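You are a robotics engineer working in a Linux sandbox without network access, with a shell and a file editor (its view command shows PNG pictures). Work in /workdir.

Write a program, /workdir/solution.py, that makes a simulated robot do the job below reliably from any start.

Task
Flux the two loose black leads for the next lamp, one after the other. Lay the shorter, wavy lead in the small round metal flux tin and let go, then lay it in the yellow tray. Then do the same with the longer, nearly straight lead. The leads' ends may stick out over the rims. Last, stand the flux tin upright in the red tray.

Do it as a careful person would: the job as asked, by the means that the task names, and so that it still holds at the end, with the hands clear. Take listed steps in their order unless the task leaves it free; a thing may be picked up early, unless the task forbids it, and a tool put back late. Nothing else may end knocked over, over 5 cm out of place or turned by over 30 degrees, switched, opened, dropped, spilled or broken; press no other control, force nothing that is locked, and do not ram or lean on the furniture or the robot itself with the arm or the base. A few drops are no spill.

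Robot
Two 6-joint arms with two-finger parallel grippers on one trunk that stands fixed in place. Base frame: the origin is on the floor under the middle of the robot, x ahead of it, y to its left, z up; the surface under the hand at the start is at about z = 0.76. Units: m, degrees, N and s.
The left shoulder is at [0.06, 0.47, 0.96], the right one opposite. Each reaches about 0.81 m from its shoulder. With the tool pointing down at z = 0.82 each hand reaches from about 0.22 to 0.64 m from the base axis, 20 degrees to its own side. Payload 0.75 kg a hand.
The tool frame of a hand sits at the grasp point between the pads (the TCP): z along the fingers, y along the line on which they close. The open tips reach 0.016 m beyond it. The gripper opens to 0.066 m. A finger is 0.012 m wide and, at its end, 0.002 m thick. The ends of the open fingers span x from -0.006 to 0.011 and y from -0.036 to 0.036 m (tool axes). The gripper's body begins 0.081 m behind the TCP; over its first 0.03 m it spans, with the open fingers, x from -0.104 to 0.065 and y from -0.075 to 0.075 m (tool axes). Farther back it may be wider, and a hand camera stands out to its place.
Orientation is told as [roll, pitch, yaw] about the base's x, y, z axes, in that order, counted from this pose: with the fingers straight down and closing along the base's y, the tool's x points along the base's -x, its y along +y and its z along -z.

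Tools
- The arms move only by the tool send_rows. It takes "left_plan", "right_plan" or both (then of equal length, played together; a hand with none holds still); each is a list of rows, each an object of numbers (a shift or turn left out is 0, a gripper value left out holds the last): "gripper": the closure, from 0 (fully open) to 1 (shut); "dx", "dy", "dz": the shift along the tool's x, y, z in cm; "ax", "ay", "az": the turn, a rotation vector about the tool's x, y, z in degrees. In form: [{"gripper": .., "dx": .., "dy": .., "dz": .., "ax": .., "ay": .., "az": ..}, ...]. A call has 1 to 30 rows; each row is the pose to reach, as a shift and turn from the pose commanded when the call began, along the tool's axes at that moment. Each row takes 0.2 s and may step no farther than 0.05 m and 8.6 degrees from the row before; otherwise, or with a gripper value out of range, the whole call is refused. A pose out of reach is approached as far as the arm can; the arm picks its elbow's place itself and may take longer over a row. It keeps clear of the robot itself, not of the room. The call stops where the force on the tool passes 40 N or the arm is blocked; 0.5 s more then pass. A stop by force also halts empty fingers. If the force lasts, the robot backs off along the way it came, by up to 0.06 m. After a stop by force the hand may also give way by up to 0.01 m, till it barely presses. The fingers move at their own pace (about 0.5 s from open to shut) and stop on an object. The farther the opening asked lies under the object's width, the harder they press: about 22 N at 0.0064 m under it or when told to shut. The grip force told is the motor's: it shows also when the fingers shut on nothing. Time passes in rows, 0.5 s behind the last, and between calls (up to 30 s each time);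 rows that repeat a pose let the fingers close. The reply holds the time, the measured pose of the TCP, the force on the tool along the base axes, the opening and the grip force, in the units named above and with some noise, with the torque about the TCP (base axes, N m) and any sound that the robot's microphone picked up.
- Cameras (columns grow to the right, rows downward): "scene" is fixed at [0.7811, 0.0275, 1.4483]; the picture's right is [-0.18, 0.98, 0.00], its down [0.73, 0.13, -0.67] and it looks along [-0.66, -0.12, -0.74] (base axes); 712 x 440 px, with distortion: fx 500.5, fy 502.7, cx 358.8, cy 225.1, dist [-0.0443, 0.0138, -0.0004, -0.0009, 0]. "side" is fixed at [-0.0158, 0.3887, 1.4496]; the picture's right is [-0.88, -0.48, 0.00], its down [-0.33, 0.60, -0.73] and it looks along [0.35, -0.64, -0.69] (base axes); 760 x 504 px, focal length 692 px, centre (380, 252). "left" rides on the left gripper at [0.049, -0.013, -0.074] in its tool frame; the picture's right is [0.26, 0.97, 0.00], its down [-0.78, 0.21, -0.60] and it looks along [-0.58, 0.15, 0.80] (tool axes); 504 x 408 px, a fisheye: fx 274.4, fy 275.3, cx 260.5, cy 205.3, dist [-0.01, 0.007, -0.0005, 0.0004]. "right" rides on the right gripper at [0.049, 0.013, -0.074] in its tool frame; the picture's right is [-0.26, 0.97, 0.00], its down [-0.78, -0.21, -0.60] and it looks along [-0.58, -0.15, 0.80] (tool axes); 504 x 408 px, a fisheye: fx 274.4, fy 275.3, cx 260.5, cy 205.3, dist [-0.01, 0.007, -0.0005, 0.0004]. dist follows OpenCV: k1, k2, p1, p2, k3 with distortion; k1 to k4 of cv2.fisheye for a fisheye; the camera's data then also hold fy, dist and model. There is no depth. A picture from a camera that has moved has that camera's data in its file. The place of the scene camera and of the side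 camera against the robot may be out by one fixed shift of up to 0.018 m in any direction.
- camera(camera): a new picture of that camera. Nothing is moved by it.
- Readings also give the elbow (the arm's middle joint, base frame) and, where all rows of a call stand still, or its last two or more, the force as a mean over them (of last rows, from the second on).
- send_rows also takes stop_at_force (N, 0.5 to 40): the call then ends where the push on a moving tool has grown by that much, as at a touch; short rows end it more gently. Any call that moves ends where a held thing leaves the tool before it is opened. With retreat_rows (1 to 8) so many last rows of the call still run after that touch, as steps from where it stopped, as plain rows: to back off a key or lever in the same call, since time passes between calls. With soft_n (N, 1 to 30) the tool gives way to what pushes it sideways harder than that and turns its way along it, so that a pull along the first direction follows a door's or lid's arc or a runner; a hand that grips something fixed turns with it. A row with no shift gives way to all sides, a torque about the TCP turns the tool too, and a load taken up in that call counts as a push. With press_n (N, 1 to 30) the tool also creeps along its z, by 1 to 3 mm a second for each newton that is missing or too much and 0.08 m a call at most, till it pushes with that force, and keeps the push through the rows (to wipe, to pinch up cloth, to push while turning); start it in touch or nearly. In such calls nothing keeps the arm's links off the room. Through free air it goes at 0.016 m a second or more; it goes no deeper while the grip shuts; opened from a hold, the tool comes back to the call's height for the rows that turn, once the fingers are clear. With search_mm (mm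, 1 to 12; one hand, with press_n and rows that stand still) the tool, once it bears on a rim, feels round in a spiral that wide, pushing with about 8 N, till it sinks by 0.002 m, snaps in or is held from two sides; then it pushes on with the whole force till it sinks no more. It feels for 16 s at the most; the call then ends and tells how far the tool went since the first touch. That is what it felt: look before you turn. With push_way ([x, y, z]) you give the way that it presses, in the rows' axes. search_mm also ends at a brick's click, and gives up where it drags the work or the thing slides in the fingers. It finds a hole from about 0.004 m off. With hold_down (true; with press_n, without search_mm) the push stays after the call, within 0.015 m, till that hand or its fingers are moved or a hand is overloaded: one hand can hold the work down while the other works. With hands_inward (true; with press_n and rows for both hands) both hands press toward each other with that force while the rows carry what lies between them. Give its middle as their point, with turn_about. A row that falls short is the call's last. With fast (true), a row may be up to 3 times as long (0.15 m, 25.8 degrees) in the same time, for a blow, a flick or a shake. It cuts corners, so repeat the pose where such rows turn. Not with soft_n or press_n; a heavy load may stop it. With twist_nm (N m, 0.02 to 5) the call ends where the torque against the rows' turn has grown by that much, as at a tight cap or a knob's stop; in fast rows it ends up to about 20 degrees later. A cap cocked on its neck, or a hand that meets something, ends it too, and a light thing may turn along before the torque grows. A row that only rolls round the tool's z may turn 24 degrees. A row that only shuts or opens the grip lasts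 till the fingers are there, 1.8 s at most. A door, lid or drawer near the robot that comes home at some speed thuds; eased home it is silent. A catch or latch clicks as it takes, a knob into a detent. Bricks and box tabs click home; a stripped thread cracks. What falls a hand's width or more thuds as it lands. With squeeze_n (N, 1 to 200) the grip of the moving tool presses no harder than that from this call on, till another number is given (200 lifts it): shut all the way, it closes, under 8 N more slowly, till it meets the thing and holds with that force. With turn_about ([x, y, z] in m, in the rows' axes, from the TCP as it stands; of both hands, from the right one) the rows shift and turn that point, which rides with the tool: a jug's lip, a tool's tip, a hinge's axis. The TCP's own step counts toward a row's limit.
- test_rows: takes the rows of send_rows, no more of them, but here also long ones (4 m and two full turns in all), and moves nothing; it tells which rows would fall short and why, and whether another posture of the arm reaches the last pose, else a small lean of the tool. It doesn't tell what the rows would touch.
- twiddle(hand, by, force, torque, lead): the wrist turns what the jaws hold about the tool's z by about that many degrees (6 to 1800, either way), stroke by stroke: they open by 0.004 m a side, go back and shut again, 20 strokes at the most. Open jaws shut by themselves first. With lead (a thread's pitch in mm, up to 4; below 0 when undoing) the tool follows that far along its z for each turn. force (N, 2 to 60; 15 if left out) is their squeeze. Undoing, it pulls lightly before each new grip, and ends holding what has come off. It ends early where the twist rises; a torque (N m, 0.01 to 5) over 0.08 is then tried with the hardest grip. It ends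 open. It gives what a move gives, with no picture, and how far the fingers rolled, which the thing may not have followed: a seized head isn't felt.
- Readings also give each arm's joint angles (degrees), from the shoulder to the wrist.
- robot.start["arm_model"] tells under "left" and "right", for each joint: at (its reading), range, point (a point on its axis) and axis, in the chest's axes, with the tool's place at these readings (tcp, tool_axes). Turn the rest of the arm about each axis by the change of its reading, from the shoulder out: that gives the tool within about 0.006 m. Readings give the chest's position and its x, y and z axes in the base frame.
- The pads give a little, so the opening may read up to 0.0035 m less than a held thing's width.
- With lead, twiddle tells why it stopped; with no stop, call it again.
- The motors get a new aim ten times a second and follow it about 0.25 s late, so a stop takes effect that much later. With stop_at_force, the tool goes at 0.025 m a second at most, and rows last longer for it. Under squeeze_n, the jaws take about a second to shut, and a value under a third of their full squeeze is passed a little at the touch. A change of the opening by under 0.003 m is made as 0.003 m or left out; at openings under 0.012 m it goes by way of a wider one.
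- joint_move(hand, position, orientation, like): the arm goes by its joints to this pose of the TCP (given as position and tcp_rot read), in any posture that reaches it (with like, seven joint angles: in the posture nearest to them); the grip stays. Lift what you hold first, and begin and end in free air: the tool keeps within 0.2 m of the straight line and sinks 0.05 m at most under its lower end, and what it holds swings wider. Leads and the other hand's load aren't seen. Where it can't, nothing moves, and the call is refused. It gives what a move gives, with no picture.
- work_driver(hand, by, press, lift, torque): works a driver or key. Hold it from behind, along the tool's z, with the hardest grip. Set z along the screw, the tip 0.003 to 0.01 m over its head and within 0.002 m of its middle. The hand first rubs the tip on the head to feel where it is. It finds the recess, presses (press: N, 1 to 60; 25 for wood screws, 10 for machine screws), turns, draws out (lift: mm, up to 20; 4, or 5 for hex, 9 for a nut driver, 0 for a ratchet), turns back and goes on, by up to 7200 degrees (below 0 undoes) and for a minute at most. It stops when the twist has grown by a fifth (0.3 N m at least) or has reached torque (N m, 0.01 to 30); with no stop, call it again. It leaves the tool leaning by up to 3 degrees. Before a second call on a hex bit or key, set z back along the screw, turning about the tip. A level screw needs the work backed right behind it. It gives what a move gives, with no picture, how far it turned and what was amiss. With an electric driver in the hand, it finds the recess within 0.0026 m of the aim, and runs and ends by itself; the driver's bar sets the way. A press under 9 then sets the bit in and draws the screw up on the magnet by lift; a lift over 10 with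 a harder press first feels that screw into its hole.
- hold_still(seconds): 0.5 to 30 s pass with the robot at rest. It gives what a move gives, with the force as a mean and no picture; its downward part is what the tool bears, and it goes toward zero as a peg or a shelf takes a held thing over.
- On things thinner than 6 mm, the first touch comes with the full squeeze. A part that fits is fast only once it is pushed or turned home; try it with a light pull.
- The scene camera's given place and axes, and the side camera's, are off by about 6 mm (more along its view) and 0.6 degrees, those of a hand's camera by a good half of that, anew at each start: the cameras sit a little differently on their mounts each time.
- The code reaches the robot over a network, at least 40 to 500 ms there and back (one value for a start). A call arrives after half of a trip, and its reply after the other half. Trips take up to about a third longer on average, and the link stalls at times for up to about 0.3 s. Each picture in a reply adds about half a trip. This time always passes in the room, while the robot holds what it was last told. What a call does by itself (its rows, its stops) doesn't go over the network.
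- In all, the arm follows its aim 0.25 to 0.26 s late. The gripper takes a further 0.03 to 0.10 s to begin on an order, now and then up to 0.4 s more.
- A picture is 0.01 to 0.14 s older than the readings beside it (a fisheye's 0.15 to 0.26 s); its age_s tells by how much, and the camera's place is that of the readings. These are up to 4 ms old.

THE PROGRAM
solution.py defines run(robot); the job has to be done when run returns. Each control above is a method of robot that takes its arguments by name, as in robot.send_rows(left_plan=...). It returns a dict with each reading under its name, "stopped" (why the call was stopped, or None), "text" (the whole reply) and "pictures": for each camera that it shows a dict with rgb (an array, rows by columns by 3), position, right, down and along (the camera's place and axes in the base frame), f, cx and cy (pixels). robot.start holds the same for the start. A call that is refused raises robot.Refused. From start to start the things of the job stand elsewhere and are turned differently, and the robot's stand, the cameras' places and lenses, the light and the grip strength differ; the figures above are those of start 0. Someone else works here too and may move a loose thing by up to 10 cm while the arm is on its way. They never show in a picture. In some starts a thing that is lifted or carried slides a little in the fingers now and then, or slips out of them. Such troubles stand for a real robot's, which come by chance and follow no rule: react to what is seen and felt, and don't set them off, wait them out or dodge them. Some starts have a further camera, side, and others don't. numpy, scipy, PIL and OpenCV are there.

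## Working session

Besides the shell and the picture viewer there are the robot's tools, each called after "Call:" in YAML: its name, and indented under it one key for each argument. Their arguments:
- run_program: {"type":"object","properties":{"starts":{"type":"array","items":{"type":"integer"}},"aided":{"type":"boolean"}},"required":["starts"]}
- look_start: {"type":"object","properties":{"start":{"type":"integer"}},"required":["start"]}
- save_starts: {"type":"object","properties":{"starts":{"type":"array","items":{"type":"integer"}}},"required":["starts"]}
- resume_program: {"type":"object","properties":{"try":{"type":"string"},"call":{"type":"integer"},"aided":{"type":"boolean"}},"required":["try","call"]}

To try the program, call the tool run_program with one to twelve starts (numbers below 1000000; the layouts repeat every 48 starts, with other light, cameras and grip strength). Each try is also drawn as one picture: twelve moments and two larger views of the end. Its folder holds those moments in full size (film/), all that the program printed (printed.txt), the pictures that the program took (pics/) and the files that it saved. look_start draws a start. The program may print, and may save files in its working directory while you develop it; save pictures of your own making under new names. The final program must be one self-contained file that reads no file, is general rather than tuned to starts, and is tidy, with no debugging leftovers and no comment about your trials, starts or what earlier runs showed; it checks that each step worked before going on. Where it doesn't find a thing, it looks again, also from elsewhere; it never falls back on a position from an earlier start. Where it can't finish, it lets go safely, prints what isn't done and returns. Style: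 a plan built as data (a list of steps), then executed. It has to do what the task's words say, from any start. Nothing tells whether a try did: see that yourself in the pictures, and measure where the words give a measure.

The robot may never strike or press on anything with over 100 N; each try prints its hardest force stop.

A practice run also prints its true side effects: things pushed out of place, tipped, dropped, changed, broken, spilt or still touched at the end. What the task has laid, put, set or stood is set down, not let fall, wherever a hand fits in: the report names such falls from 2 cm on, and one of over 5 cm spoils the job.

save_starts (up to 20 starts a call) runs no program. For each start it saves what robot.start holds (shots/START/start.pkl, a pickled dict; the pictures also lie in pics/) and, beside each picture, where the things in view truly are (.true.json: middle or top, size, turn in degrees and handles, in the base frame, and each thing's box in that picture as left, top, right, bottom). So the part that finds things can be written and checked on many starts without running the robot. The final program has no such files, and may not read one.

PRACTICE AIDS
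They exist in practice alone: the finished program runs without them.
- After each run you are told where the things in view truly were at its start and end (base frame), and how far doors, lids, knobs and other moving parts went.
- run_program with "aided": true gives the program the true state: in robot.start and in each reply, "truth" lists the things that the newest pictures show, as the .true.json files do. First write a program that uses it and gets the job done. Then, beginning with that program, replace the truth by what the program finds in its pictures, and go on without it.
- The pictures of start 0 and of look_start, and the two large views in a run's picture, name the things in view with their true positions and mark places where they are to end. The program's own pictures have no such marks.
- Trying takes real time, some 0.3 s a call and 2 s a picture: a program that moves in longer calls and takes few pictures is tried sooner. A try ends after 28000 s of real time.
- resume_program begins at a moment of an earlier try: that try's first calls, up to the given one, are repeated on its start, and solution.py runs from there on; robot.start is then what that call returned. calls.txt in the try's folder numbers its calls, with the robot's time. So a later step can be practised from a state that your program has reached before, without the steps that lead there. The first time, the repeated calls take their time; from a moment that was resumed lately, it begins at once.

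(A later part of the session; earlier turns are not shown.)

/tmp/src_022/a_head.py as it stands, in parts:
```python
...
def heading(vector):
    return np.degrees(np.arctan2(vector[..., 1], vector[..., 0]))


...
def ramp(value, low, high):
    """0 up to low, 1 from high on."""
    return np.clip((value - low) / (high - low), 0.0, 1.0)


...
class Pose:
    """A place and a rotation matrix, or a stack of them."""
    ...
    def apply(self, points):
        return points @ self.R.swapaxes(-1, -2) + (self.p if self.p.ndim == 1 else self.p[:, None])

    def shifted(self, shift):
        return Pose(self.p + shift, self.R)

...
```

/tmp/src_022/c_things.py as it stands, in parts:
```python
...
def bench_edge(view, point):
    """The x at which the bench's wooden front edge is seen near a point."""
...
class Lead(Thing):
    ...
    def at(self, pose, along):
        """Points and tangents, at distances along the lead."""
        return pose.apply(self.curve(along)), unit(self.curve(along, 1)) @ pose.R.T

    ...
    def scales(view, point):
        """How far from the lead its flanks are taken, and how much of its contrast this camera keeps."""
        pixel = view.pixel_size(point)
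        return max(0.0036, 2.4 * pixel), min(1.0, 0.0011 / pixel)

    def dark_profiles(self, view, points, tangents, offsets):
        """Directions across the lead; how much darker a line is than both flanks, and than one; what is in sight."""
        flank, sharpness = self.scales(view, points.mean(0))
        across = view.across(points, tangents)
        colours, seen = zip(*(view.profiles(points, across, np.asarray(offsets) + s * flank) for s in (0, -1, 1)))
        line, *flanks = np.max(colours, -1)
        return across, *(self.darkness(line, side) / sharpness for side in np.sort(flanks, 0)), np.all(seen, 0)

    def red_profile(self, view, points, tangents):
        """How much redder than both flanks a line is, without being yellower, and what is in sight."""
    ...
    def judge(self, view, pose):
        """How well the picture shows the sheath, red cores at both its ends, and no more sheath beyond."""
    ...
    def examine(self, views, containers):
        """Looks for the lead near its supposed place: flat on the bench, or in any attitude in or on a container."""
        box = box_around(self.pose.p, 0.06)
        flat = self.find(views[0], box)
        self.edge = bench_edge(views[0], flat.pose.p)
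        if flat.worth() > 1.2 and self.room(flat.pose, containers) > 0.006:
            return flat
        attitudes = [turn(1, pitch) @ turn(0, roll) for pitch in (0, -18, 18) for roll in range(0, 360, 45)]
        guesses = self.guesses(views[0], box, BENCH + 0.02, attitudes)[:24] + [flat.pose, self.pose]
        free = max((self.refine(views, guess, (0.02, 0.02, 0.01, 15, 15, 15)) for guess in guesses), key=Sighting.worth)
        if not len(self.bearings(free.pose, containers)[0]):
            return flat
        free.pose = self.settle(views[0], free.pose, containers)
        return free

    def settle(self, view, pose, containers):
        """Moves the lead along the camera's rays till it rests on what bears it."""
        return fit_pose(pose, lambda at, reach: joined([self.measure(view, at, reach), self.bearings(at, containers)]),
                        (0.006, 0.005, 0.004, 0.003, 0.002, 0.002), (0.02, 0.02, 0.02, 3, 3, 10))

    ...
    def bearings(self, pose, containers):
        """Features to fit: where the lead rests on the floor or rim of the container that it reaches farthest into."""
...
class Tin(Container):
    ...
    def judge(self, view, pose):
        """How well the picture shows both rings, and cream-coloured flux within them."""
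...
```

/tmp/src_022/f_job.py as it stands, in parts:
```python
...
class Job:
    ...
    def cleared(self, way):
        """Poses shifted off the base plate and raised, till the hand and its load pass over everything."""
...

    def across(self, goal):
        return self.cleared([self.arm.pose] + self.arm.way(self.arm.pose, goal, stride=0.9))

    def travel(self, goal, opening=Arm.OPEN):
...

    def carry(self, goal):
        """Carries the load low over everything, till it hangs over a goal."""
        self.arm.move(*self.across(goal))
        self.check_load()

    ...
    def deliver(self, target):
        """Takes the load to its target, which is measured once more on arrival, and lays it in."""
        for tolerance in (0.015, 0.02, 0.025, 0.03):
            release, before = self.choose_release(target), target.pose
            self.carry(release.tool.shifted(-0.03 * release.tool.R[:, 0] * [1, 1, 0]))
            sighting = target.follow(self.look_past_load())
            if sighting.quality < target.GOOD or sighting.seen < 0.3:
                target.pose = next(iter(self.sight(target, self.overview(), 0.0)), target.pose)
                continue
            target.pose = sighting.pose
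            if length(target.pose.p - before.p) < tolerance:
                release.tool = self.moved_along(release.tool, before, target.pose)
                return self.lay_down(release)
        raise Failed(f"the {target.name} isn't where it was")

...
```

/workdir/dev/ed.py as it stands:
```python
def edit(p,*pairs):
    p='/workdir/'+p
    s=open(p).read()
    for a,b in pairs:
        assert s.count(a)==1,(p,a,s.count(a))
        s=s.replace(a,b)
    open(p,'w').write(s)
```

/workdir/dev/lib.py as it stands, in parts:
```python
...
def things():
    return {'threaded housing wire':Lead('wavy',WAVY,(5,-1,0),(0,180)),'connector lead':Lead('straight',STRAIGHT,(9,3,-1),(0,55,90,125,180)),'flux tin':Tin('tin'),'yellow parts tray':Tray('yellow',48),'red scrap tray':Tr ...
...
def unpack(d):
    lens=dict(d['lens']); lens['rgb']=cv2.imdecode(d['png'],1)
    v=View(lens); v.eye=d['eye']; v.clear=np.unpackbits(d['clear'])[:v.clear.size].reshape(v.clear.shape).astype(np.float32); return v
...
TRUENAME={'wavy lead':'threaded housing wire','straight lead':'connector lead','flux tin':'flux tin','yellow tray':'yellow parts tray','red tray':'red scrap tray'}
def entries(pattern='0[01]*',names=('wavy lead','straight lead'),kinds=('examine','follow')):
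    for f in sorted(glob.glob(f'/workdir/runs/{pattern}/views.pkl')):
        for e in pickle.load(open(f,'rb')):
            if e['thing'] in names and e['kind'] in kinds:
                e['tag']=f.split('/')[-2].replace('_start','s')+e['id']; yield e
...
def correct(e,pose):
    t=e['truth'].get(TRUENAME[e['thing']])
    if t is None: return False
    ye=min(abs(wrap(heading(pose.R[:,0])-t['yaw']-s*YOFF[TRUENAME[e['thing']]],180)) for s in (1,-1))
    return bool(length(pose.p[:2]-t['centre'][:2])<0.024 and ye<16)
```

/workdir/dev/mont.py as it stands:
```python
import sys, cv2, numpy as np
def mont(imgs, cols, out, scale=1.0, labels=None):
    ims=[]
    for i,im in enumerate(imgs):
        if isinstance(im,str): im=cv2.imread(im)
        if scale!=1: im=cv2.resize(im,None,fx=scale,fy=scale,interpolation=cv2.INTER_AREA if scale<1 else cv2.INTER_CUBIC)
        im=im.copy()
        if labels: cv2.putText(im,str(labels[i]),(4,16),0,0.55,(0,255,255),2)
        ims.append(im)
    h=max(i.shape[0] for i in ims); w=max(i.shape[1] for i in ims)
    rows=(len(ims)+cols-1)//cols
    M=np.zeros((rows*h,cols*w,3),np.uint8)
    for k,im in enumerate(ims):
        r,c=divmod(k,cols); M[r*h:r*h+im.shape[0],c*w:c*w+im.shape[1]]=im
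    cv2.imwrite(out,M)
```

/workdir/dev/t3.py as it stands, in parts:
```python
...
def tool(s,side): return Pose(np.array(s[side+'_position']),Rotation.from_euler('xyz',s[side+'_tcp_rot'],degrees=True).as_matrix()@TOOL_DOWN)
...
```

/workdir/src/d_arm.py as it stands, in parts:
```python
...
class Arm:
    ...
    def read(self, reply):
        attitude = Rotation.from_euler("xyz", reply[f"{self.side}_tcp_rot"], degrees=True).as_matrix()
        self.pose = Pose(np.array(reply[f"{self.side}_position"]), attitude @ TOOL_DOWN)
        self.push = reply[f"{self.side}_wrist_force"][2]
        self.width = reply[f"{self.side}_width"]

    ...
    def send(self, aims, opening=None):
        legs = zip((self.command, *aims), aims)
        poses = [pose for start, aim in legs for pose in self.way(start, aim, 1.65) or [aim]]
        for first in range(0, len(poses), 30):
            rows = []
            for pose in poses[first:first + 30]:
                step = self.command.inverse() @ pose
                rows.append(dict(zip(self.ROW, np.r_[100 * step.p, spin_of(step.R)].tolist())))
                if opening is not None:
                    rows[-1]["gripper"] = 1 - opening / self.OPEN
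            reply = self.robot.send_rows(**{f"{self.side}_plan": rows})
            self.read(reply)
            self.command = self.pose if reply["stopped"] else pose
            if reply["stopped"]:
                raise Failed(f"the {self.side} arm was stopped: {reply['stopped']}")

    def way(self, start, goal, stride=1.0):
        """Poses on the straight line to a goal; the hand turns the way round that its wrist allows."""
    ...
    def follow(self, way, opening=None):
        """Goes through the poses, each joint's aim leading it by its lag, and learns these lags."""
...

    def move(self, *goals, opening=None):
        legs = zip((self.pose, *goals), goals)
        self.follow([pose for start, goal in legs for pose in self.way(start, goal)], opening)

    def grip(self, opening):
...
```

```bash
cd /workdir/dev; cat vm.py; cat lib.py; sed -n 140,150p ../runs/023_start15/calls.txt | cut -c1-300
```

```text
import sys,glob
sys.path.insert(0,'/workdir/dev')
from mont import *
d=glob.glob('/workdir/runs/'+sys.argv[1]+'*')[0]
fs=sorted(glob.glob(d+'/v*.jpg'))
if len(sys.argv)>2:
    ids=[]
    for a in sys.argv[2].split(','):
        ids+=list(range(int(a.split('-')[0]),int(a.split('-')[-1])+1))
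    fs=[f for f in fs if int(f.split('/v')[-1][:-4]) in ids]
n=len(fs); cols=min(n,4 if n<=16 else 6)
mont(fs,cols,'/workdir/dev/m.png',float(sys.argv[3]) if len(sys.argv)>3 else (1 if n<=3 else 0.8 if n<=16 else 0.55))
import glob,sys
sys.path.insert(0,'/workdir/dev')
import cam as C
from mont import mont
_src=''.join(open(f).read() for f in sorted(glob.glob('/workdir/src/[a-y]_*.py')))
open('/tmp/_all.py','w').write(_src)
exec(compile(_src,'/tmp/_all.py','exec'))
np.set_printoptions(suppress=True,linewidth=200,precision=4)
WAVY=[[-70.3,1.0,2.9],[-59.1,-3.4,0.8],[-46.6,-8.2,-0.9],[-29.9,-12.7,-1.2],[-15.7,-13.4,-1.0],[-1.8,-10.7,0.2],[11.9,-4.8,1.4],[19.7,1.9,0.8],[22.9,9.6,-0.8],[28.4,15.1,-1.4],[40.5,14.5,-1.3],[51.1,9.9,1.2],[57.4,6.8,3.1],[67.6,1.0,5.0]]
STRAIGHT=[[-89.5,-4.1,-0.6],[-66.9,-1.1,-0.8],[-37.2,2.3,-1.0],[-11.4,3.7,-1.1],[14.2,3.7,-1.2],[40.6,2.1,-1.1],[63.2,-0.6,-0.3],[73.3,-1.9,0.3],[89.5,-4.1,1.1]]
def things():
    return {'threaded housing wire':Lead('wavy',WAVY,(5,-1,0),(0,180)),'connector lead':Lead('straight',STRAIGHT,(9,3,-1),(0,55,90,125,180)),'flux tin':Tin('tin'),'yellow parts tray':Tray('yellow',48),'red scrap tray':Tray('red',2)}
YOFF={'threaded housing wire':-3.7,'connector lead':166,'flux tin':0,'yellow parts tray':0,'red scrap tray':0}
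def draw(im,view,thing,pose,col=(0,255,0),s=1):
    if isinstance(thing,Tray):
        pts=np.array([[1,1],[1,-1],[-1,-1],[-1,1],[1,1]])*thing.HALF; pts=np.c_[pts,np.zeros(5)]
        pts=np.vstack([np.linspace(a,b,10) for a,b in zip(pts,pts[1:])])
    elif isinstance(thing,Tin): pts=thing.body[:48]
    else: pts=thing.body[::2]
    for p in view.project(pose.apply(pts)):
        if np.all(abs(p)<5000): cv2.circle(im,(int(round(p[0]*s+(s-1)/2)),int(round(p[1]*s+(s-1)/2))),1,col,-1)
def unpack(d):
    lens=dict(d['lens']); lens['rgb']=cv2.imdecode(d['png'],1)
    v=View(lens); v.eye=d['eye']; v.clear=np.unpackbits(d['clear'])[:v.clear.size].reshape(v.clear.shape).astype(np.float32); return v
def tin_crop(v,tin,pose,label,size=210,half=0.052):
    u=v.project(pose.p[None]-0.008*UP)[0]; r=half/v.pixel_size(pose.p); s=size/(2*r)
    M=np.array([[s,0,size/2-s*u[0]],[0,s,size/2-s*u[1]]])
    im=cv2.warpAffine(np.ascontiguousarray(np.asarray(v.lens['rgb'])[:,:,::-1]),M,(size,size),flags=cv2.INTER_CUBIC)
    for (pts,_),col in zip(tin.rings(v,pose),((255,0,255),(0,255,0))):
        for p in v.project(pts[::2]):
            q=M@np.r_[p,1]
            if np.all(abs(q)<5000): cv2.circle(im,(int(round(q[0])),int(round(q[1]))),1,col,-1)
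    cv2.putText(im,label,(2,12),0,0.42,(0,255,255),1); return im
import pickle
TRUENAME={'wavy lead':'threaded housing wire','straight lead':'connector lead','flux tin':'flux tin','yellow tray':'yellow parts tray','red tray':'red scrap tray'}
def entries(pattern='0[01]*',names=('wavy lead','straight lead'),kinds=('examine','follow')):
    for f in sorted(glob.glob(f'/workdir/runs/{pattern}/views.pkl')):
        for e in pickle.load(open(f,'rb')):
            if e['thing'] in names and e['kind'] in kinds:
                e['tag']=f.split('/')[-2].replace('_start','s')+e['id']; yield e
def containers_of(e):
    T=things(); out=[]
    for n,p in e['containers'].items():
        c=T[TRUENAME[n]]; c.pose=Pose(*p); out.append(c)
    return out
def correct(e,pose):
    t=e['truth'].get(TRUENAME[e['thing']])
    if t is None: return False
    ye=min(abs(wrap(heading(pose.R[:,0])-t['yaw']-s*YOFF[TRUENAME[e['thing']]],180)) for s in (1,-1))
    return bool(length(pose.p[:2]-t['centre'][:2])<0.024 and ye<16)
140 305.7 s send_rows
141 307.1 s send_rows
142 308.5 s send_rows
143 309.9 s send_rows
144 311.9 s send_rows
145 314.3 s send_rows
146 319.1 s send_rows
147 321.3 s send_rows
148 321.8 s camera
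149 326.3 s send_rows
150 326.8 s camera
```

```bash
cd /workdir/dev; python vm.py 023_start15 24-27,29,32,41,42 0.7; cat > t40.py <<'EOF'
from lib import *
T=things()
rows=[]
for e in entries('0[12]*',kinds=('examine',)):
    p=Pose(*e['after'])
    if p.p[0]>0.30: continue
    th=T[TRUENAME[e['thing']]]
    v=unpack(e['views'][0])
    edge=bench_edge(v,p.p)
    b=p.apply(th.balance)
    q,s=th.judge(v,p)
    rows.append((b[0]-edge,e['tag'],e['thing'],round(q,2),correct(e,p),(p.p*1000).round(0),round(heading(p.R[:,0])),round(edge*1000) if edge>0 else None))
for r in sorted(rows,key=lambda r:r[0])[:60]: print(round(r[0]*1000,1),*r[1:])
EOF
python t40.py
```

```text
-7.9 020s68v18 straight lead 0.77 True [294. -27. 782.] -121 298
-6.7 011s5v14 straight lead 0.94 True [288. -43. 785.] -109 294
-4.6 014s20v25 straight lead 0.78 True [249.  -1. 784.] 89 253
-2.3 018s53v17 straight lead 0.86 True [288. -48. 782.] 58 294
-1.3 023s15v26 straight lead 0.66 False [233.  71. 763.] -92 233
-0.9 018s48v09 wavy lead 0.93 True [255. -21. 787.] 86 257
-0.0 010s2v06 wavy lead 0.8 True [295. -76. 788.] 126 293
0.4 010s10v02 wavy lead 0.87 True [252.  43. 762.] -97 250
0.4 017s10v04 wavy lead 0.91 True [252.  44. 762.] -97 250
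0.4 011s10v02 wavy lead 0.9 True [252.  43. 762.] -97 250
0.4 013s10v04 wavy lead 0.91 True [251.  43. 762.] -97 249
0.4 012s10v04 wavy lead 0.91 True [251.  43. 762.] -97 249
2.0 011s10v24 wavy lead 0.27 False [241. 229. 763.] -79 241
2.0 011s10v30 wavy lead 0.26 False [ 242. -133.  763.] 78 242
2.2 021s81v19 straight lead 0.93 True [282. -80. 782.] -104 278
2.2 020s68v17 straight lead 0.85 True [298. -25. 782.] 58 300
2.3 011s10v46 wavy lead 0.31 False [241. 227. 763.] -75 241
2.4 011s10v03 wavy lead 0.85 True [242.  36. 763.] -97 238
2.4 010s10v03 wavy lead 0.86 True [242.  36. 763.] -97 238
2.4 010s10v04 wavy lead 0.81 True [242.  36. 763.] -97 238
2.4 019s58v04 wavy lead 0.92 True [249.  45. 763.] -97 245
2.4 010s10v05 wavy lead 0.77 True [242.  36. 763.] -97 238
2.4 012s10v02 wavy lead 0.87 True [252.  43. 762.] -97 248
2.4 013s10v02 wavy lead 0.88 True [252.  43. 762.] -97 248
2.4 010s10v06 wavy lead 0.92 True [242.  36. 762.] -97 238
3.0 011s10v05 wavy lead 0.3 False [237.  91. 763.] -66 237
3.0 011s10v37 wavy lead 0.27 False [242. -71. 763.] -65 242
4.3 010s2v15 straight lead 0.99 True [293. -78. 783.] 65 293
5.1 011s10v28 wavy lead 0.38 False [248. 268. 763.] -113 240
5.2 012s33v16 straight lead 0.76 True [284. -86. 784.] -101 278
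5.6 010s10v22 wavy lead 0.69 False [ 259. -230.  764.] 94 253
5.6 014s23v46 straight lead 0.66 False [201. -51. 763.] 89 193
5.9 021s49v26 straight lead 0.93 True [ 252. -101.  783.] -92 248
6.5 010s10v20 wavy lead 0.59 False [245. -45. 764.] -86 239
6.5 020s77v09 wavy lead 0.88 True [300. -54. 786.] 147 290
6.5 010s10v27 wavy lead 0.6 False [245.  92. 764.] -85 239
6.7 021s81v17 straight lead 0.86 True [287. -84. 782.] -102 279
7.0 021s81v18 straight lead 0.86 True [287. -83. 782.] -102 279
7.4 010s10v32 wavy lead 0.6 False [247.  96. 762.] -95 239
7.7 021s79v08 wavy lead 0.94 True [ 280. -118.  786.] 77 274
7.8 021s79v07 wavy lead 0.93 True [ 280. -119.  787.] 76 274
8.0 017s31v07 wavy lead 0.94 True [ 281. -119.  787.] 75 275
8.0 017s31v08 wavy lead 0.92 True [ 281. -119.  787.] 75 275
8.1 023s15v87 straight lead 0.62 False [ 246. -252.  763.] -93 240
8.2 023s15v82 straight lead 0.66 False [ 247. -214.  763.] -92 241
8.4 023s15v81 straight lead 0.66 False [ 252. -178.  763.] -95 242
8.5 023s15v69 straight lead 0.62 False [ 243. -218.  763.] -93 235
8.6 011s6v41 straight lead 0.51 False [ 205. -306.  763.] 93 199
8.8 011s6v39 straight lead 0.58 False [213. 151. 763.] -91 201
8.8 023s15v72 straight lead 0.66 False [ 245. -214.  763.] -92 235
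8.9 023s15v73 straight lead 0.64 False [ 253. -296.  763.] 90 241
9.0 023s15v52 straight lead 0.58 False [245.  37. 763.] 89 237
9.1 023s15v31 straight lead 0.63 False [ 250. -139.  763.] -89 238
9.1 023s15v70 straight lead 0.64 False [ 248. -218.  763.] 88 240
9.2 023s15v92 straight lead 0.6 False [ 249. -272.  763.] 88 241
9.2 023s15v29 straight lead 0.63 False [ 246. -193.  763.] 88 238
9.5 016s31v16 straight lead 0.9 False [273. -86. 786.] 113 261
9.6 023s15v25 straight lead 0.62 False [248.  27. 763.] 86 236
9.7 023s15v66 straight lead 0.61 False [257.  81. 763.] 85 249
9.8 023s15v47 straight lead 0.65 False [256.  51. 763.] 84 248
```

View /workdir/dev/m.png

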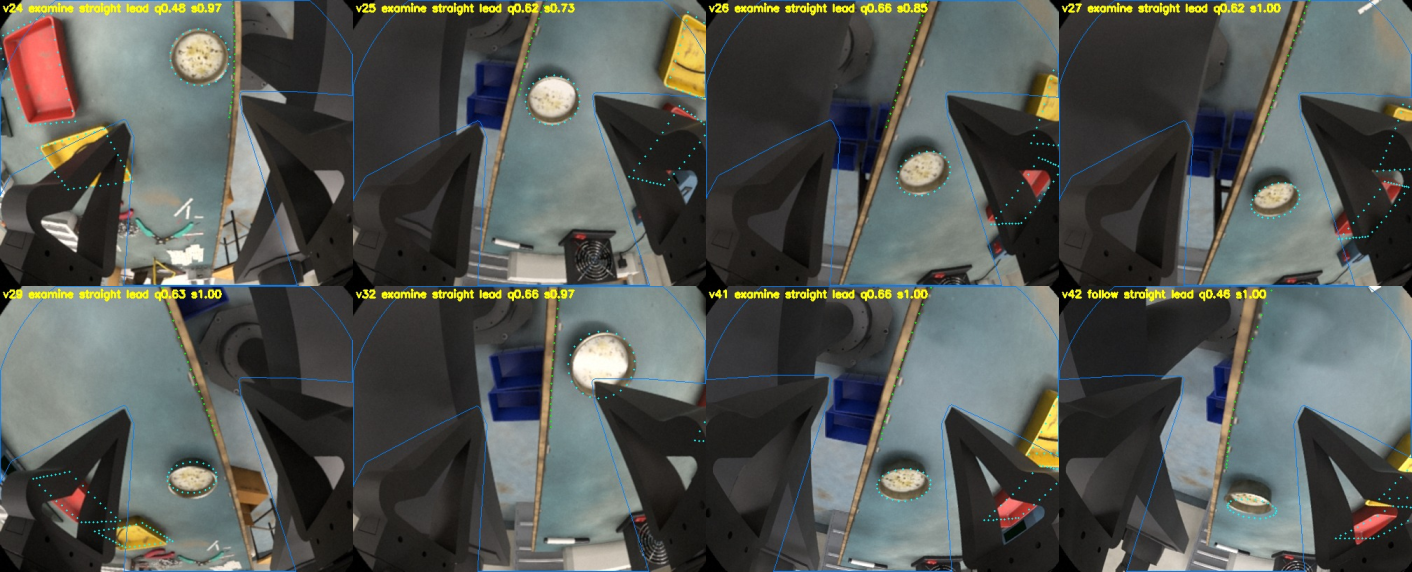

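```bash
cd /workdir/dev; cat > t41.py <<'EOF'
from lib import *
T=things()
rows=[]
for e in entries('0[12]*',kinds=('examine',)):
    if e['tag'][:3]<'014': continue
    p=Pose(*e['after'])
    th=T[TRUENAME[e['thing']]]
    v=unpack(e['views'][0])
    q,s=th.judge(v,p)
    flat=p.p[2]<0.766
    rows.append((flat,correct(e,p),round(q,2),round(s,2),e['tag'],e['thing'],(p.p*1000).round(0),round(heading(p.R[:,0]))))
for flat in (True,False):
    print('flat',flat,'correct lowest')
    R=sorted([r for r in rows if r[0]==flat and r[1]],key=lambda r:r[2]); print(len(R))
    for r in R[:10]: print('  ',*r[2:])
    print('flat',flat,'wrong highest')
    R=sorted([r for r in rows if r[0]==flat and not r[1]],key=lambda r:-r[2]); print(len(R))
    for r in R[:10]: print('  ',*r[2:])
EOF
python t41.py
```

```text
flat True correct lowest
205
   0.79 1.0 020s66v05 wavy lead [225.   3. 762.] 92
   0.82 1.0 014s17v02 wavy lead [265.  93. 762.] 69
   0.82 1.0 016s17v02 wavy lead [265.  92. 762.] 69
   0.82 1.0 023s97v04 wavy lead [226.  63. 763.] -57
   0.83 1.0 017s17v04 wavy lead [266.  92. 762.] 70
   0.88 1.0 014s17v20 straight lead [ 340. -226.  762.] -137
   0.88 1.0 014s24v19 straight lead [ 291. -292.  762.] -58
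   0.88 1.0 016s17v17 straight lead [ 340. -225.  762.] -137
   0.88 1.0 016s24v11 straight lead [ 291. -292.  762.] -58
   0.88 1.0 016s25v10 straight lead [ 382. -268.  763.] -165
flat True wrong highest
47
   0.66 1.0 014s23v46 straight lead [201. -51. 763.] 89
   0.66 0.85 023s15v26 straight lead [233.  71. 763.] -92
   0.66 0.97 023s15v32 straight lead [245. -50. 763.] 88
   0.66 1.0 023s15v41 straight lead [256.  70. 763.] 84
   0.66 0.97 023s15v53 straight lead [245.  81. 763.] 88
   0.66 1.0 023s15v54 straight lead [256. 109. 763.] 83
   0.66 1.0 023s15v71 straight lead [ 246. -177.  763.] 87
   0.66 0.97 023s15v72 straight lead [ 245. -214.  763.] -92
   0.66 1.0 023s15v81 straight lead [ 252. -178.  763.] -95
   0.66 0.91 023s15v82 straight lead [ 247. -214.  763.] -92
flat False correct lowest
626
   0.2 1.0 017s15v09 wavy lead [286. -64. 795.] 123
   0.24 1.0 016s17v09 wavy lead [280. -46. 795.] 115
   0.3 1.0 016s15v07 wavy lead [294. -65. 793.] 131
   0.38 1.0 016s28v19 wavy lead [308. -50. 786.] 154
   0.48 1.0 019s57v15 wavy lead [329. -83. 781.] 157
   0.48 1.0 020s67v09 wavy lead [291. -84. 787.] -125
   0.49 1.0 019s57v14 wavy lead [327. -82. 792.] 159
   0.5 1.0 016s28v21 wavy lead [309. -47. 788.] 154
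   0.51 1.0 014s23v50 straight lead [410.  20. 779.] 159
   0.51 1.0 020s67v07 wavy lead [295. -95. 786.] -125
flat False wrong highest
12
   0.9 1.0 016s31v16 straight lead [273. -86. 786.] 113
   0.88 0.88 017s31v24 wavy lead [364.  73. 792.] -19
   0.88 0.94 020s73v25 wavy lead [467.  60. 785.] 142
   0.86 1.0 019s57v40 wavy lead [409.  78. 790.] -148
   0.83 0.59 020s74v28 wavy lead [437. 118. 776.] 115
   0.76 0.47 014s19v40 wavy lead [486.  55. 796.] 98
   0.69 0.88 014s23v43 straight lead [383.  23. 794.] 156
   0.63 1.0 017s10v29 wavy lead [433.  74. 784.] -145
   0.6 0.73 014s23v45 straight lead [388.  27. 793.] -22
   0.49 1.0 018s54v31 wavy lead [443.   5. 790.] 127
```

```bash
cd /workdir/dev; cat > t42.py <<'EOF'
from lib import *
T=things()
def parts(self, view, pose):
    near = [-0.0007, 0.0, 0.0007]
    _, line, edge, seen = self.dark_profiles(view, *self.at(pose, self.sheath), near)
    seen = seen.all(1)
    sheath = np.maximum(ramp(line, 0.04, 0.22), 0.6 * ramp(edge, 0.2, 0.4)).max(1)
    quality = (sheath * seen).sum() / max(seen.sum(), 8)
    ms=[]
    for core in self.cores:
        red, shown = self.red_profile(view, *self.at(pose, np.linspace(core[0] - 0.002, core[1] + 0.002, 7)))
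        ms.append(1 - ramp(np.sort(red)[-3:].mean(), 0.03, 0.11) if shown.all() else 0.55)
    beyond = pose.apply(self.beyond)
    _, l2, _, shown = self.dark_profiles(view, beyond, np.repeat(beyond[[2, 5]] - beyond[[0, 3]], 3, 0), near)
    b=(ramp(l2, 0.06, 0.25) * shown).max(1).reshape(2,3).mean(1)
    return np.round([quality,*ms,self.scales(view, pose.p)[1],*b,np.median(line.max(1)),np.median(edge.max(1))],2)
rows=[]
for e in entries('0[12]*',kinds=('examine',)):
    if e['tag'][:3]<'014': continue
    p=Pose(*e['after'])
    if p.p[2]>0.766: continue
    th=T[TRUENAME[e['thing']]]
    v=unpack(e['views'][0])
    q,s=th.judge(v,p)
    rows.append((correct(e,p),round(q,2),e['tag'],e['thing'],(p.p*1000).round(0),parts(th,v,p)))
print('sheath miss0 miss1 sharp bey0 bey1 line edge')
for r in sorted([r for r in rows if r[0]],key=lambda r:r[1])[:14]: print(*r)
for r in sorted([r for r in rows if not r[0]],key=lambda r:-r[1])[:26]: print(*r)
EOF
python t42.py
```

```text
sheath miss0 miss1 sharp bey0 bey1 line edge
True 0.79 020s66v05 wavy lead [225.   3. 762.] [0.79 0.   0.   1.   0.   0.   0.34 0.42]
True 0.82 014s17v02 wavy lead [265.  93. 762.] [0.94 0.55 0.   1.   0.   0.   0.4  0.49]
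True 0.82 016s17v02 wavy lead [265.  92. 762.] [0.94 0.55 0.   1.   0.   0.   0.41 0.48]
True 0.82 023s97v04 wavy lead [226.  63. 763.] [0.99 0.77 0.   1.   0.   0.   0.35 0.43]
True 0.83 017s17v04 wavy lead [266.  92. 762.] [0.95 0.55 0.   1.   0.   0.   0.4  0.48]
True 0.88 014s17v20 straight lead [ 340. -226.  762.] [1.   0.   0.55 1.   0.   0.   0.44 0.47]
True 0.88 014s24v19 straight lead [ 291. -292.  762.] [1.   0.55 0.   1.   0.   0.   0.56 0.59]
True 0.88 016s17v17 straight lead [ 340. -225.  762.] [1.   0.   0.55 1.   0.   0.   0.44 0.47]
True 0.88 016s24v11 straight lead [ 291. -292.  762.] [1.   0.55 0.   1.   0.   0.   0.56 0.59]
True 0.88 016s25v10 straight lead [ 382. -268.  763.] [1.   0.   0.55 1.   0.   0.   0.46 0.47]
True 0.88 017s10v14 straight lead [ 408. -152.  762.] [1.   0.55 0.   1.   0.   0.   0.51 0.53]
True 0.88 017s12v15 straight lead [ 310. -204.  763.] [1.   0.   0.55 1.   0.   0.   0.48 0.49]
True 0.88 017s17v13 straight lead [ 339. -226.  762.] [1.   0.   0.55 1.   0.   0.   0.44 0.47]
True 0.88 017s21v13 straight lead [ 299. -276.  762.] [1.   0.55 0.   1.   0.   0.   0.55 0.57]
False 0.66 014s23v46 straight lead [201. -51. 763.] [1.   1.   0.55 1.   0.   0.   0.41 0.47]
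False 0.66 023s15v26 straight lead [233.  71. 763.] [1.   0.55 1.   1.   0.   0.   0.27 0.5 ]
False 0.66 023s15v32 straight lead [245. -50. 763.] [1.   1.   0.55 1.   0.   0.   0.3  0.45]
False 0.66 023s15v41 straight lead [256.  70. 763.] [1.   1.   0.55 1.   0.   0.   0.39 0.48]
False 0.66 023s15v53 straight lead [245.  81. 763.] [1.   1.   0.55 1.   0.   0.   0.33 0.45]
False 0.66 023s15v54 straight lead [256. 109. 763.] [1.   1.   0.55 1.   0.01 0.   0.39 0.49]
False 0.66 023s15v71 straight lead [ 246. -177.  763.] [1.   1.   0.55 1.   0.   0.   0.35 0.45]
False 0.66 023s15v72 straight lead [ 245. -214.  763.] [1.   0.55 1.   1.   0.   0.01 0.29 0.42]
False 0.66 023s15v81 straight lead [ 252. -178.  763.] [1.   1.   0.55 1.   0.   0.   0.34 0.45]
False 0.66 023s15v82 straight lead [ 247. -214.  763.] [1.   1.   0.55 1.   0.   0.   0.26 0.4 ]
False 0.66 023s15v93 straight lead [ 247. -235.  763.] [1.   1.   0.55 1.   0.   0.   0.34 0.44]
False 0.65 023s15v47 straight lead [256.  51. 763.] [0.99 0.55 1.   1.   0.   0.   0.27 0.42]
False 0.65 023s15v65 straight lead [257. 102. 763.] [1.   0.55 1.   1.   0.   0.   0.28 0.41]
False 0.64 023s15v30 straight lead [ 245. -145.  763.] [1.   1.   0.55 1.   0.27 0.   0.37 0.46]
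False 0.64 023s15v59 straight lead [258. 152. 763.] [1.   1.   0.55 1.   0.22 0.   0.38 0.48]
False 0.64 023s15v70 straight lead [ 248. -218.  763.] [0.99 0.55 1.   1.   0.   0.   0.27 0.4 ]
False 0.64 023s15v73 straight lead [ 253. -296.  763.] [0.99 0.55 1.   1.   0.   0.08 0.26 0.38]
False 0.63 023s15v29 straight lead [ 246. -193.  763.] [0.98 0.55 1.   1.   0.   0.   0.29 0.41]
False 0.63 023s15v31 straight lead [ 250. -139.  763.] [0.97 1.   0.55 1.   0.   0.   0.26 0.39]
False 0.62 023s15v25 straight lead [248.  27. 763.] [0.96 1.   0.55 1.   0.   0.   0.24 0.4 ]
False 0.62 023s15v27 straight lead [245. 113. 763.] [1.   1.   0.55 1.   0.55 0.   0.36 0.49]
False 0.62 023s15v69 straight lead [ 243. -218.  763.] [1.   1.   0.55 1.   0.56 0.   0.34 0.45]
False 0.62 023s15v87 straight lead [ 246. -252.  763.] [0.96 1.   0.55 1.   0.   0.   0.26 0.4 ]
False 0.61 023s15v66 straight lead [257.  81. 763.] [0.95 0.55 1.   1.   0.   0.   0.28 0.41]
False 0.6 023s15v92 straight lead [ 249. -272.  763.] [0.94 0.55 1.   1.   0.   0.   0.27 0.39]
False 0.58 023s15v52 straight lead [245.  37. 763.] [0.92 0.55 1.   1.   0.   0.   0.24 0.42]
```

```bash
cd /workdir/dev; cat > t43.py <<'EOF'
exec(open('t42.py').read().split('rows=[]')[0])
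rows=[]
for e in entries('0[12]*'):
    if e['tag'][:3]<'016': continue
    p=Pose(*e['after'])
    th=T[TRUENAME[e['thing']]]
    v=unpack(e['views'][0])
    q,s=th.judge(v,p); P=parts(th,v,p)
    if correct(e,p): rows.append((round(P[1]*P[2]*P[3],2),e['kind'],round(q,2),e['tag'],e['thing'],(p.p*1000).round(0),P))
print(len(rows))
for r in sorted(rows,key=lambda r:-r[0])[:30]: print(*r)
EOF
python t43.py
```

```text
950
0.97 examine 0.48 019s57v15 wavy lead [329. -83. 781.] [0.91 1.   0.97 1.   0.   0.   0.49 0.55]
0.95 examine 0.57 019s57v19 wavy lead [397.  94. 774.] [1.   1.   0.95 1.   0.07 0.   0.6  0.65]
0.84 examine 0.57 023s98v21 straight lead [407.  77. 778.] [0.98 1.   0.84 1.   0.   0.   0.61 0.66]
0.61 examine 0.57 020s69v19 straight lead [445.  22. 789.] [0.92 1.   0.61 1.   0.   0.   0.59 0.63]
0.59 examine 0.49 019s57v14 wavy lead [327. -82. 792.] [0.84 1.   0.59 1.   0.   0.   0.45 0.55]
0.55 follow 0.51 018s54v18 straight lead [ 362. -142.  788.] [0.85 1.   0.55 1.   0.   0.   0.42 0.49]
0.55 follow 0.58 018s76v19 straight lead [337. -58. 782.] [0.92 0.55 1.   1.   0.   0.   0.57 0.6 ]
0.55 follow 0.57 020s70v19 straight lead [314. -54. 788.] [0.91 1.   0.55 1.   0.   0.   0.45 0.49]
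0.55 follow 0.62 020s77v10 wavy lead [304. -55. 786.] [0.96 1.   0.55 1.   0.   0.   0.52 0.62]
0.53 follow 0.6 018s76v10 wavy lead [326. -48. 786.] [0.93 0.97 0.55 1.   0.   0.   0.5  0.59]
0.38 follow 0.56 021s51v17 straight lead [ 402. -127.  788.] [0.84 0.69 0.55 1.   0.   0.   0.48 0.53]
0.38 follow 0.68 021s70v19 straight lead [323. -49. 782.] [0.95 0.55 0.69 1.   0.   0.   0.46 0.48]
0.35 follow 0.69 017s28v10 wavy lead [326. -45. 790.] [0.95 0.63 0.55 1.   0.   0.   0.48 0.61]
0.32 examine 0.7 020s69v25 straight lead [449.  19. 789.] [0.99 1.   0.32 1.   0.   0.   0.62 0.64]
0.3 follow 0.76 016s26v12 straight lead [ 235. -196.  762.] [1.   0.55 0.55 1.   0.   0.   0.55 0.59]
0.3 follow 0.73 021s78v19 straight lead [236. -79. 782.] [0.98 0.55 0.55 1.   0.   0.   0.49 0.56]
0.3 follow 0.76 021s81v06 wavy lead [214. 179. 762.] [1.   0.55 0.55 1.   0.   0.   0.39 0.48]
0.3 follow 0.76 023s49v10 wavy lead [ 254. -106.  786.] [1.   0.55 0.55 1.   0.   0.   0.48 0.6 ]
0.3 follow 0.75 023s97v05 wavy lead [226.  59. 763.] [0.99 0.55 0.55 1.   0.   0.   0.38 0.47]
0.28 follow 0.67 023s102v17 straight lead [ 358. -151.  788.] [0.9  0.5  0.55 1.   0.   0.   0.41 0.5 ]
0.24 examine 0.67 019s57v16 wavy lead [331. -74. 780.] [0.99 0.88 0.27 1.   0.84 0.   0.5  0.58]
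0.23 examine 0.65 019s62v28 straight lead [431. 103. 776.] [0.91 0.55 0.41 1.   0.   0.67 0.47 0.63]
0.15 follow 0.73 016s28v22 wavy lead [323. -52. 787.] [0.92 0.27 0.55 1.   0.   0.   0.49 0.55]
0.1 examine 0.72 020s70v16 straight lead [316. -54. 788.] [0.88 0.55 0.18 1.   0.   0.   0.41 0.49]
0.09 follow 0.73 016s17v08 wavy lead [284. -46. 792.] [0.89 0.17 0.55 1.   0.   0.   0.53 0.55]
0.06 follow 0.78 016s28v16 wavy lead [320. -52. 788.] [0.89 0.24 0.26 1.   0.   0.   0.5  0.57]
0.03 follow 0.82 016s28v08 wavy lead [331. -48. 786.] [0.96 0.05 0.55 1.   0.   0.   0.52 0.59]
0.0 examine 0.99 016s15v02 wavy lead [351.  83. 762.] [0.99 0.   0.   1.   0.   0.   0.37 0.42]
0.0 examine 0.98 016s15v03 wavy lead [352.  72. 762.] [0.98 0.   0.   1.   0.   0.   0.53 0.55]
0.0 follow 0.98 016s15v04 wavy lead [355.  71. 762.] [0.98 0.   0.   1.   0.   0.   0.48 0.54]
```

```bash
cd /workdir/dev; python - <<'EOF'
from ed import edit
edit('src/c_things.py',
('''        if not len(self.bearings(free.pose, containers)[0]):
            return flat
        free.pose = self.settle(views[0], free.pose, containers)
        return free
''','''        if len(self.bearings(free.pose, containers)[0]):
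            free.pose = self.settle(views[0], free.pose, containers)
            return free
        if flat.quality < self.GOOD:
            flat.quality -= 0.08  # On the open bench a lead shows plainly; a faint match is rather a seam or a shadow.
        return flat
'''))
edit('src/d_arm.py',
('''        legs = zip((self.command, *aims), aims)
        poses = [pose for start, aim in legs for pose in self.way(start, aim, 1.65) or [aim]]
''','''        legs = zip((self.command, *aims), aims)
        poses = [pose for start, aim in legs for pose in self.way(start, aim, 1.65) or [aim]]
'''),
('''    def move(self, *goals, opening=None):
        legs = zip((self.pose, *goals), goals)
        self.follow([pose for start, goal in legs for pose in self.way(start, goal)], opening)
''','''    def route(self, goals, stride=1.0):
        return [pose for start, goal in zip((self.pose, *goals), goals) for pose in self.way(start, goal, stride)]

    def move(self, *goals, opening=None):
        self.follow(self.route(goals), opening)
'''))
edit('src/f_job.py',
('''    def across(self, goal):
        return self.cleared([self.arm.pose] + self.arm.way(self.arm.pose, goal, stride=0.9))
''','''    def across(self, *goals):
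        return self.cleared([self.arm.pose] + self.arm.route(goals, stride=0.9))

    @staticmethod
    def inland(pose):
        """A pose drawn in from the bench's front edge, so that a load which slips stays on the bench."""
        return pose.shifted([np.clip(0.33 - pose.p[0], 0, 0.04), 0, 0])
'''),
('''    def carry(self, goal):
        """Carries the load low over everything, till it hangs over a goal."""
        self.arm.move(*self.across(goal))
''','''    def carry(self, *goals):
        """Carries the load low over everything, till it hangs over the last of the goals."""
        self.arm.move(*self.across(*goals))
'''),
('''            self.carry(release.tool.shifted(-0.03 * release.tool.R[:, 0] * [1, 1, 0]))
''','''            lookout = release.tool.shifted(-0.03 * release.tool.R[:, 0] * [1, 1, 0])
            self.carry(self.inland(self.arm.pose), self.inland(lookout))
'''))
EOF
cd /workdir; sh dev/build.sh; awk 'length>120' src/[a-y]_*.py
```

```text
1509 solution.py
```

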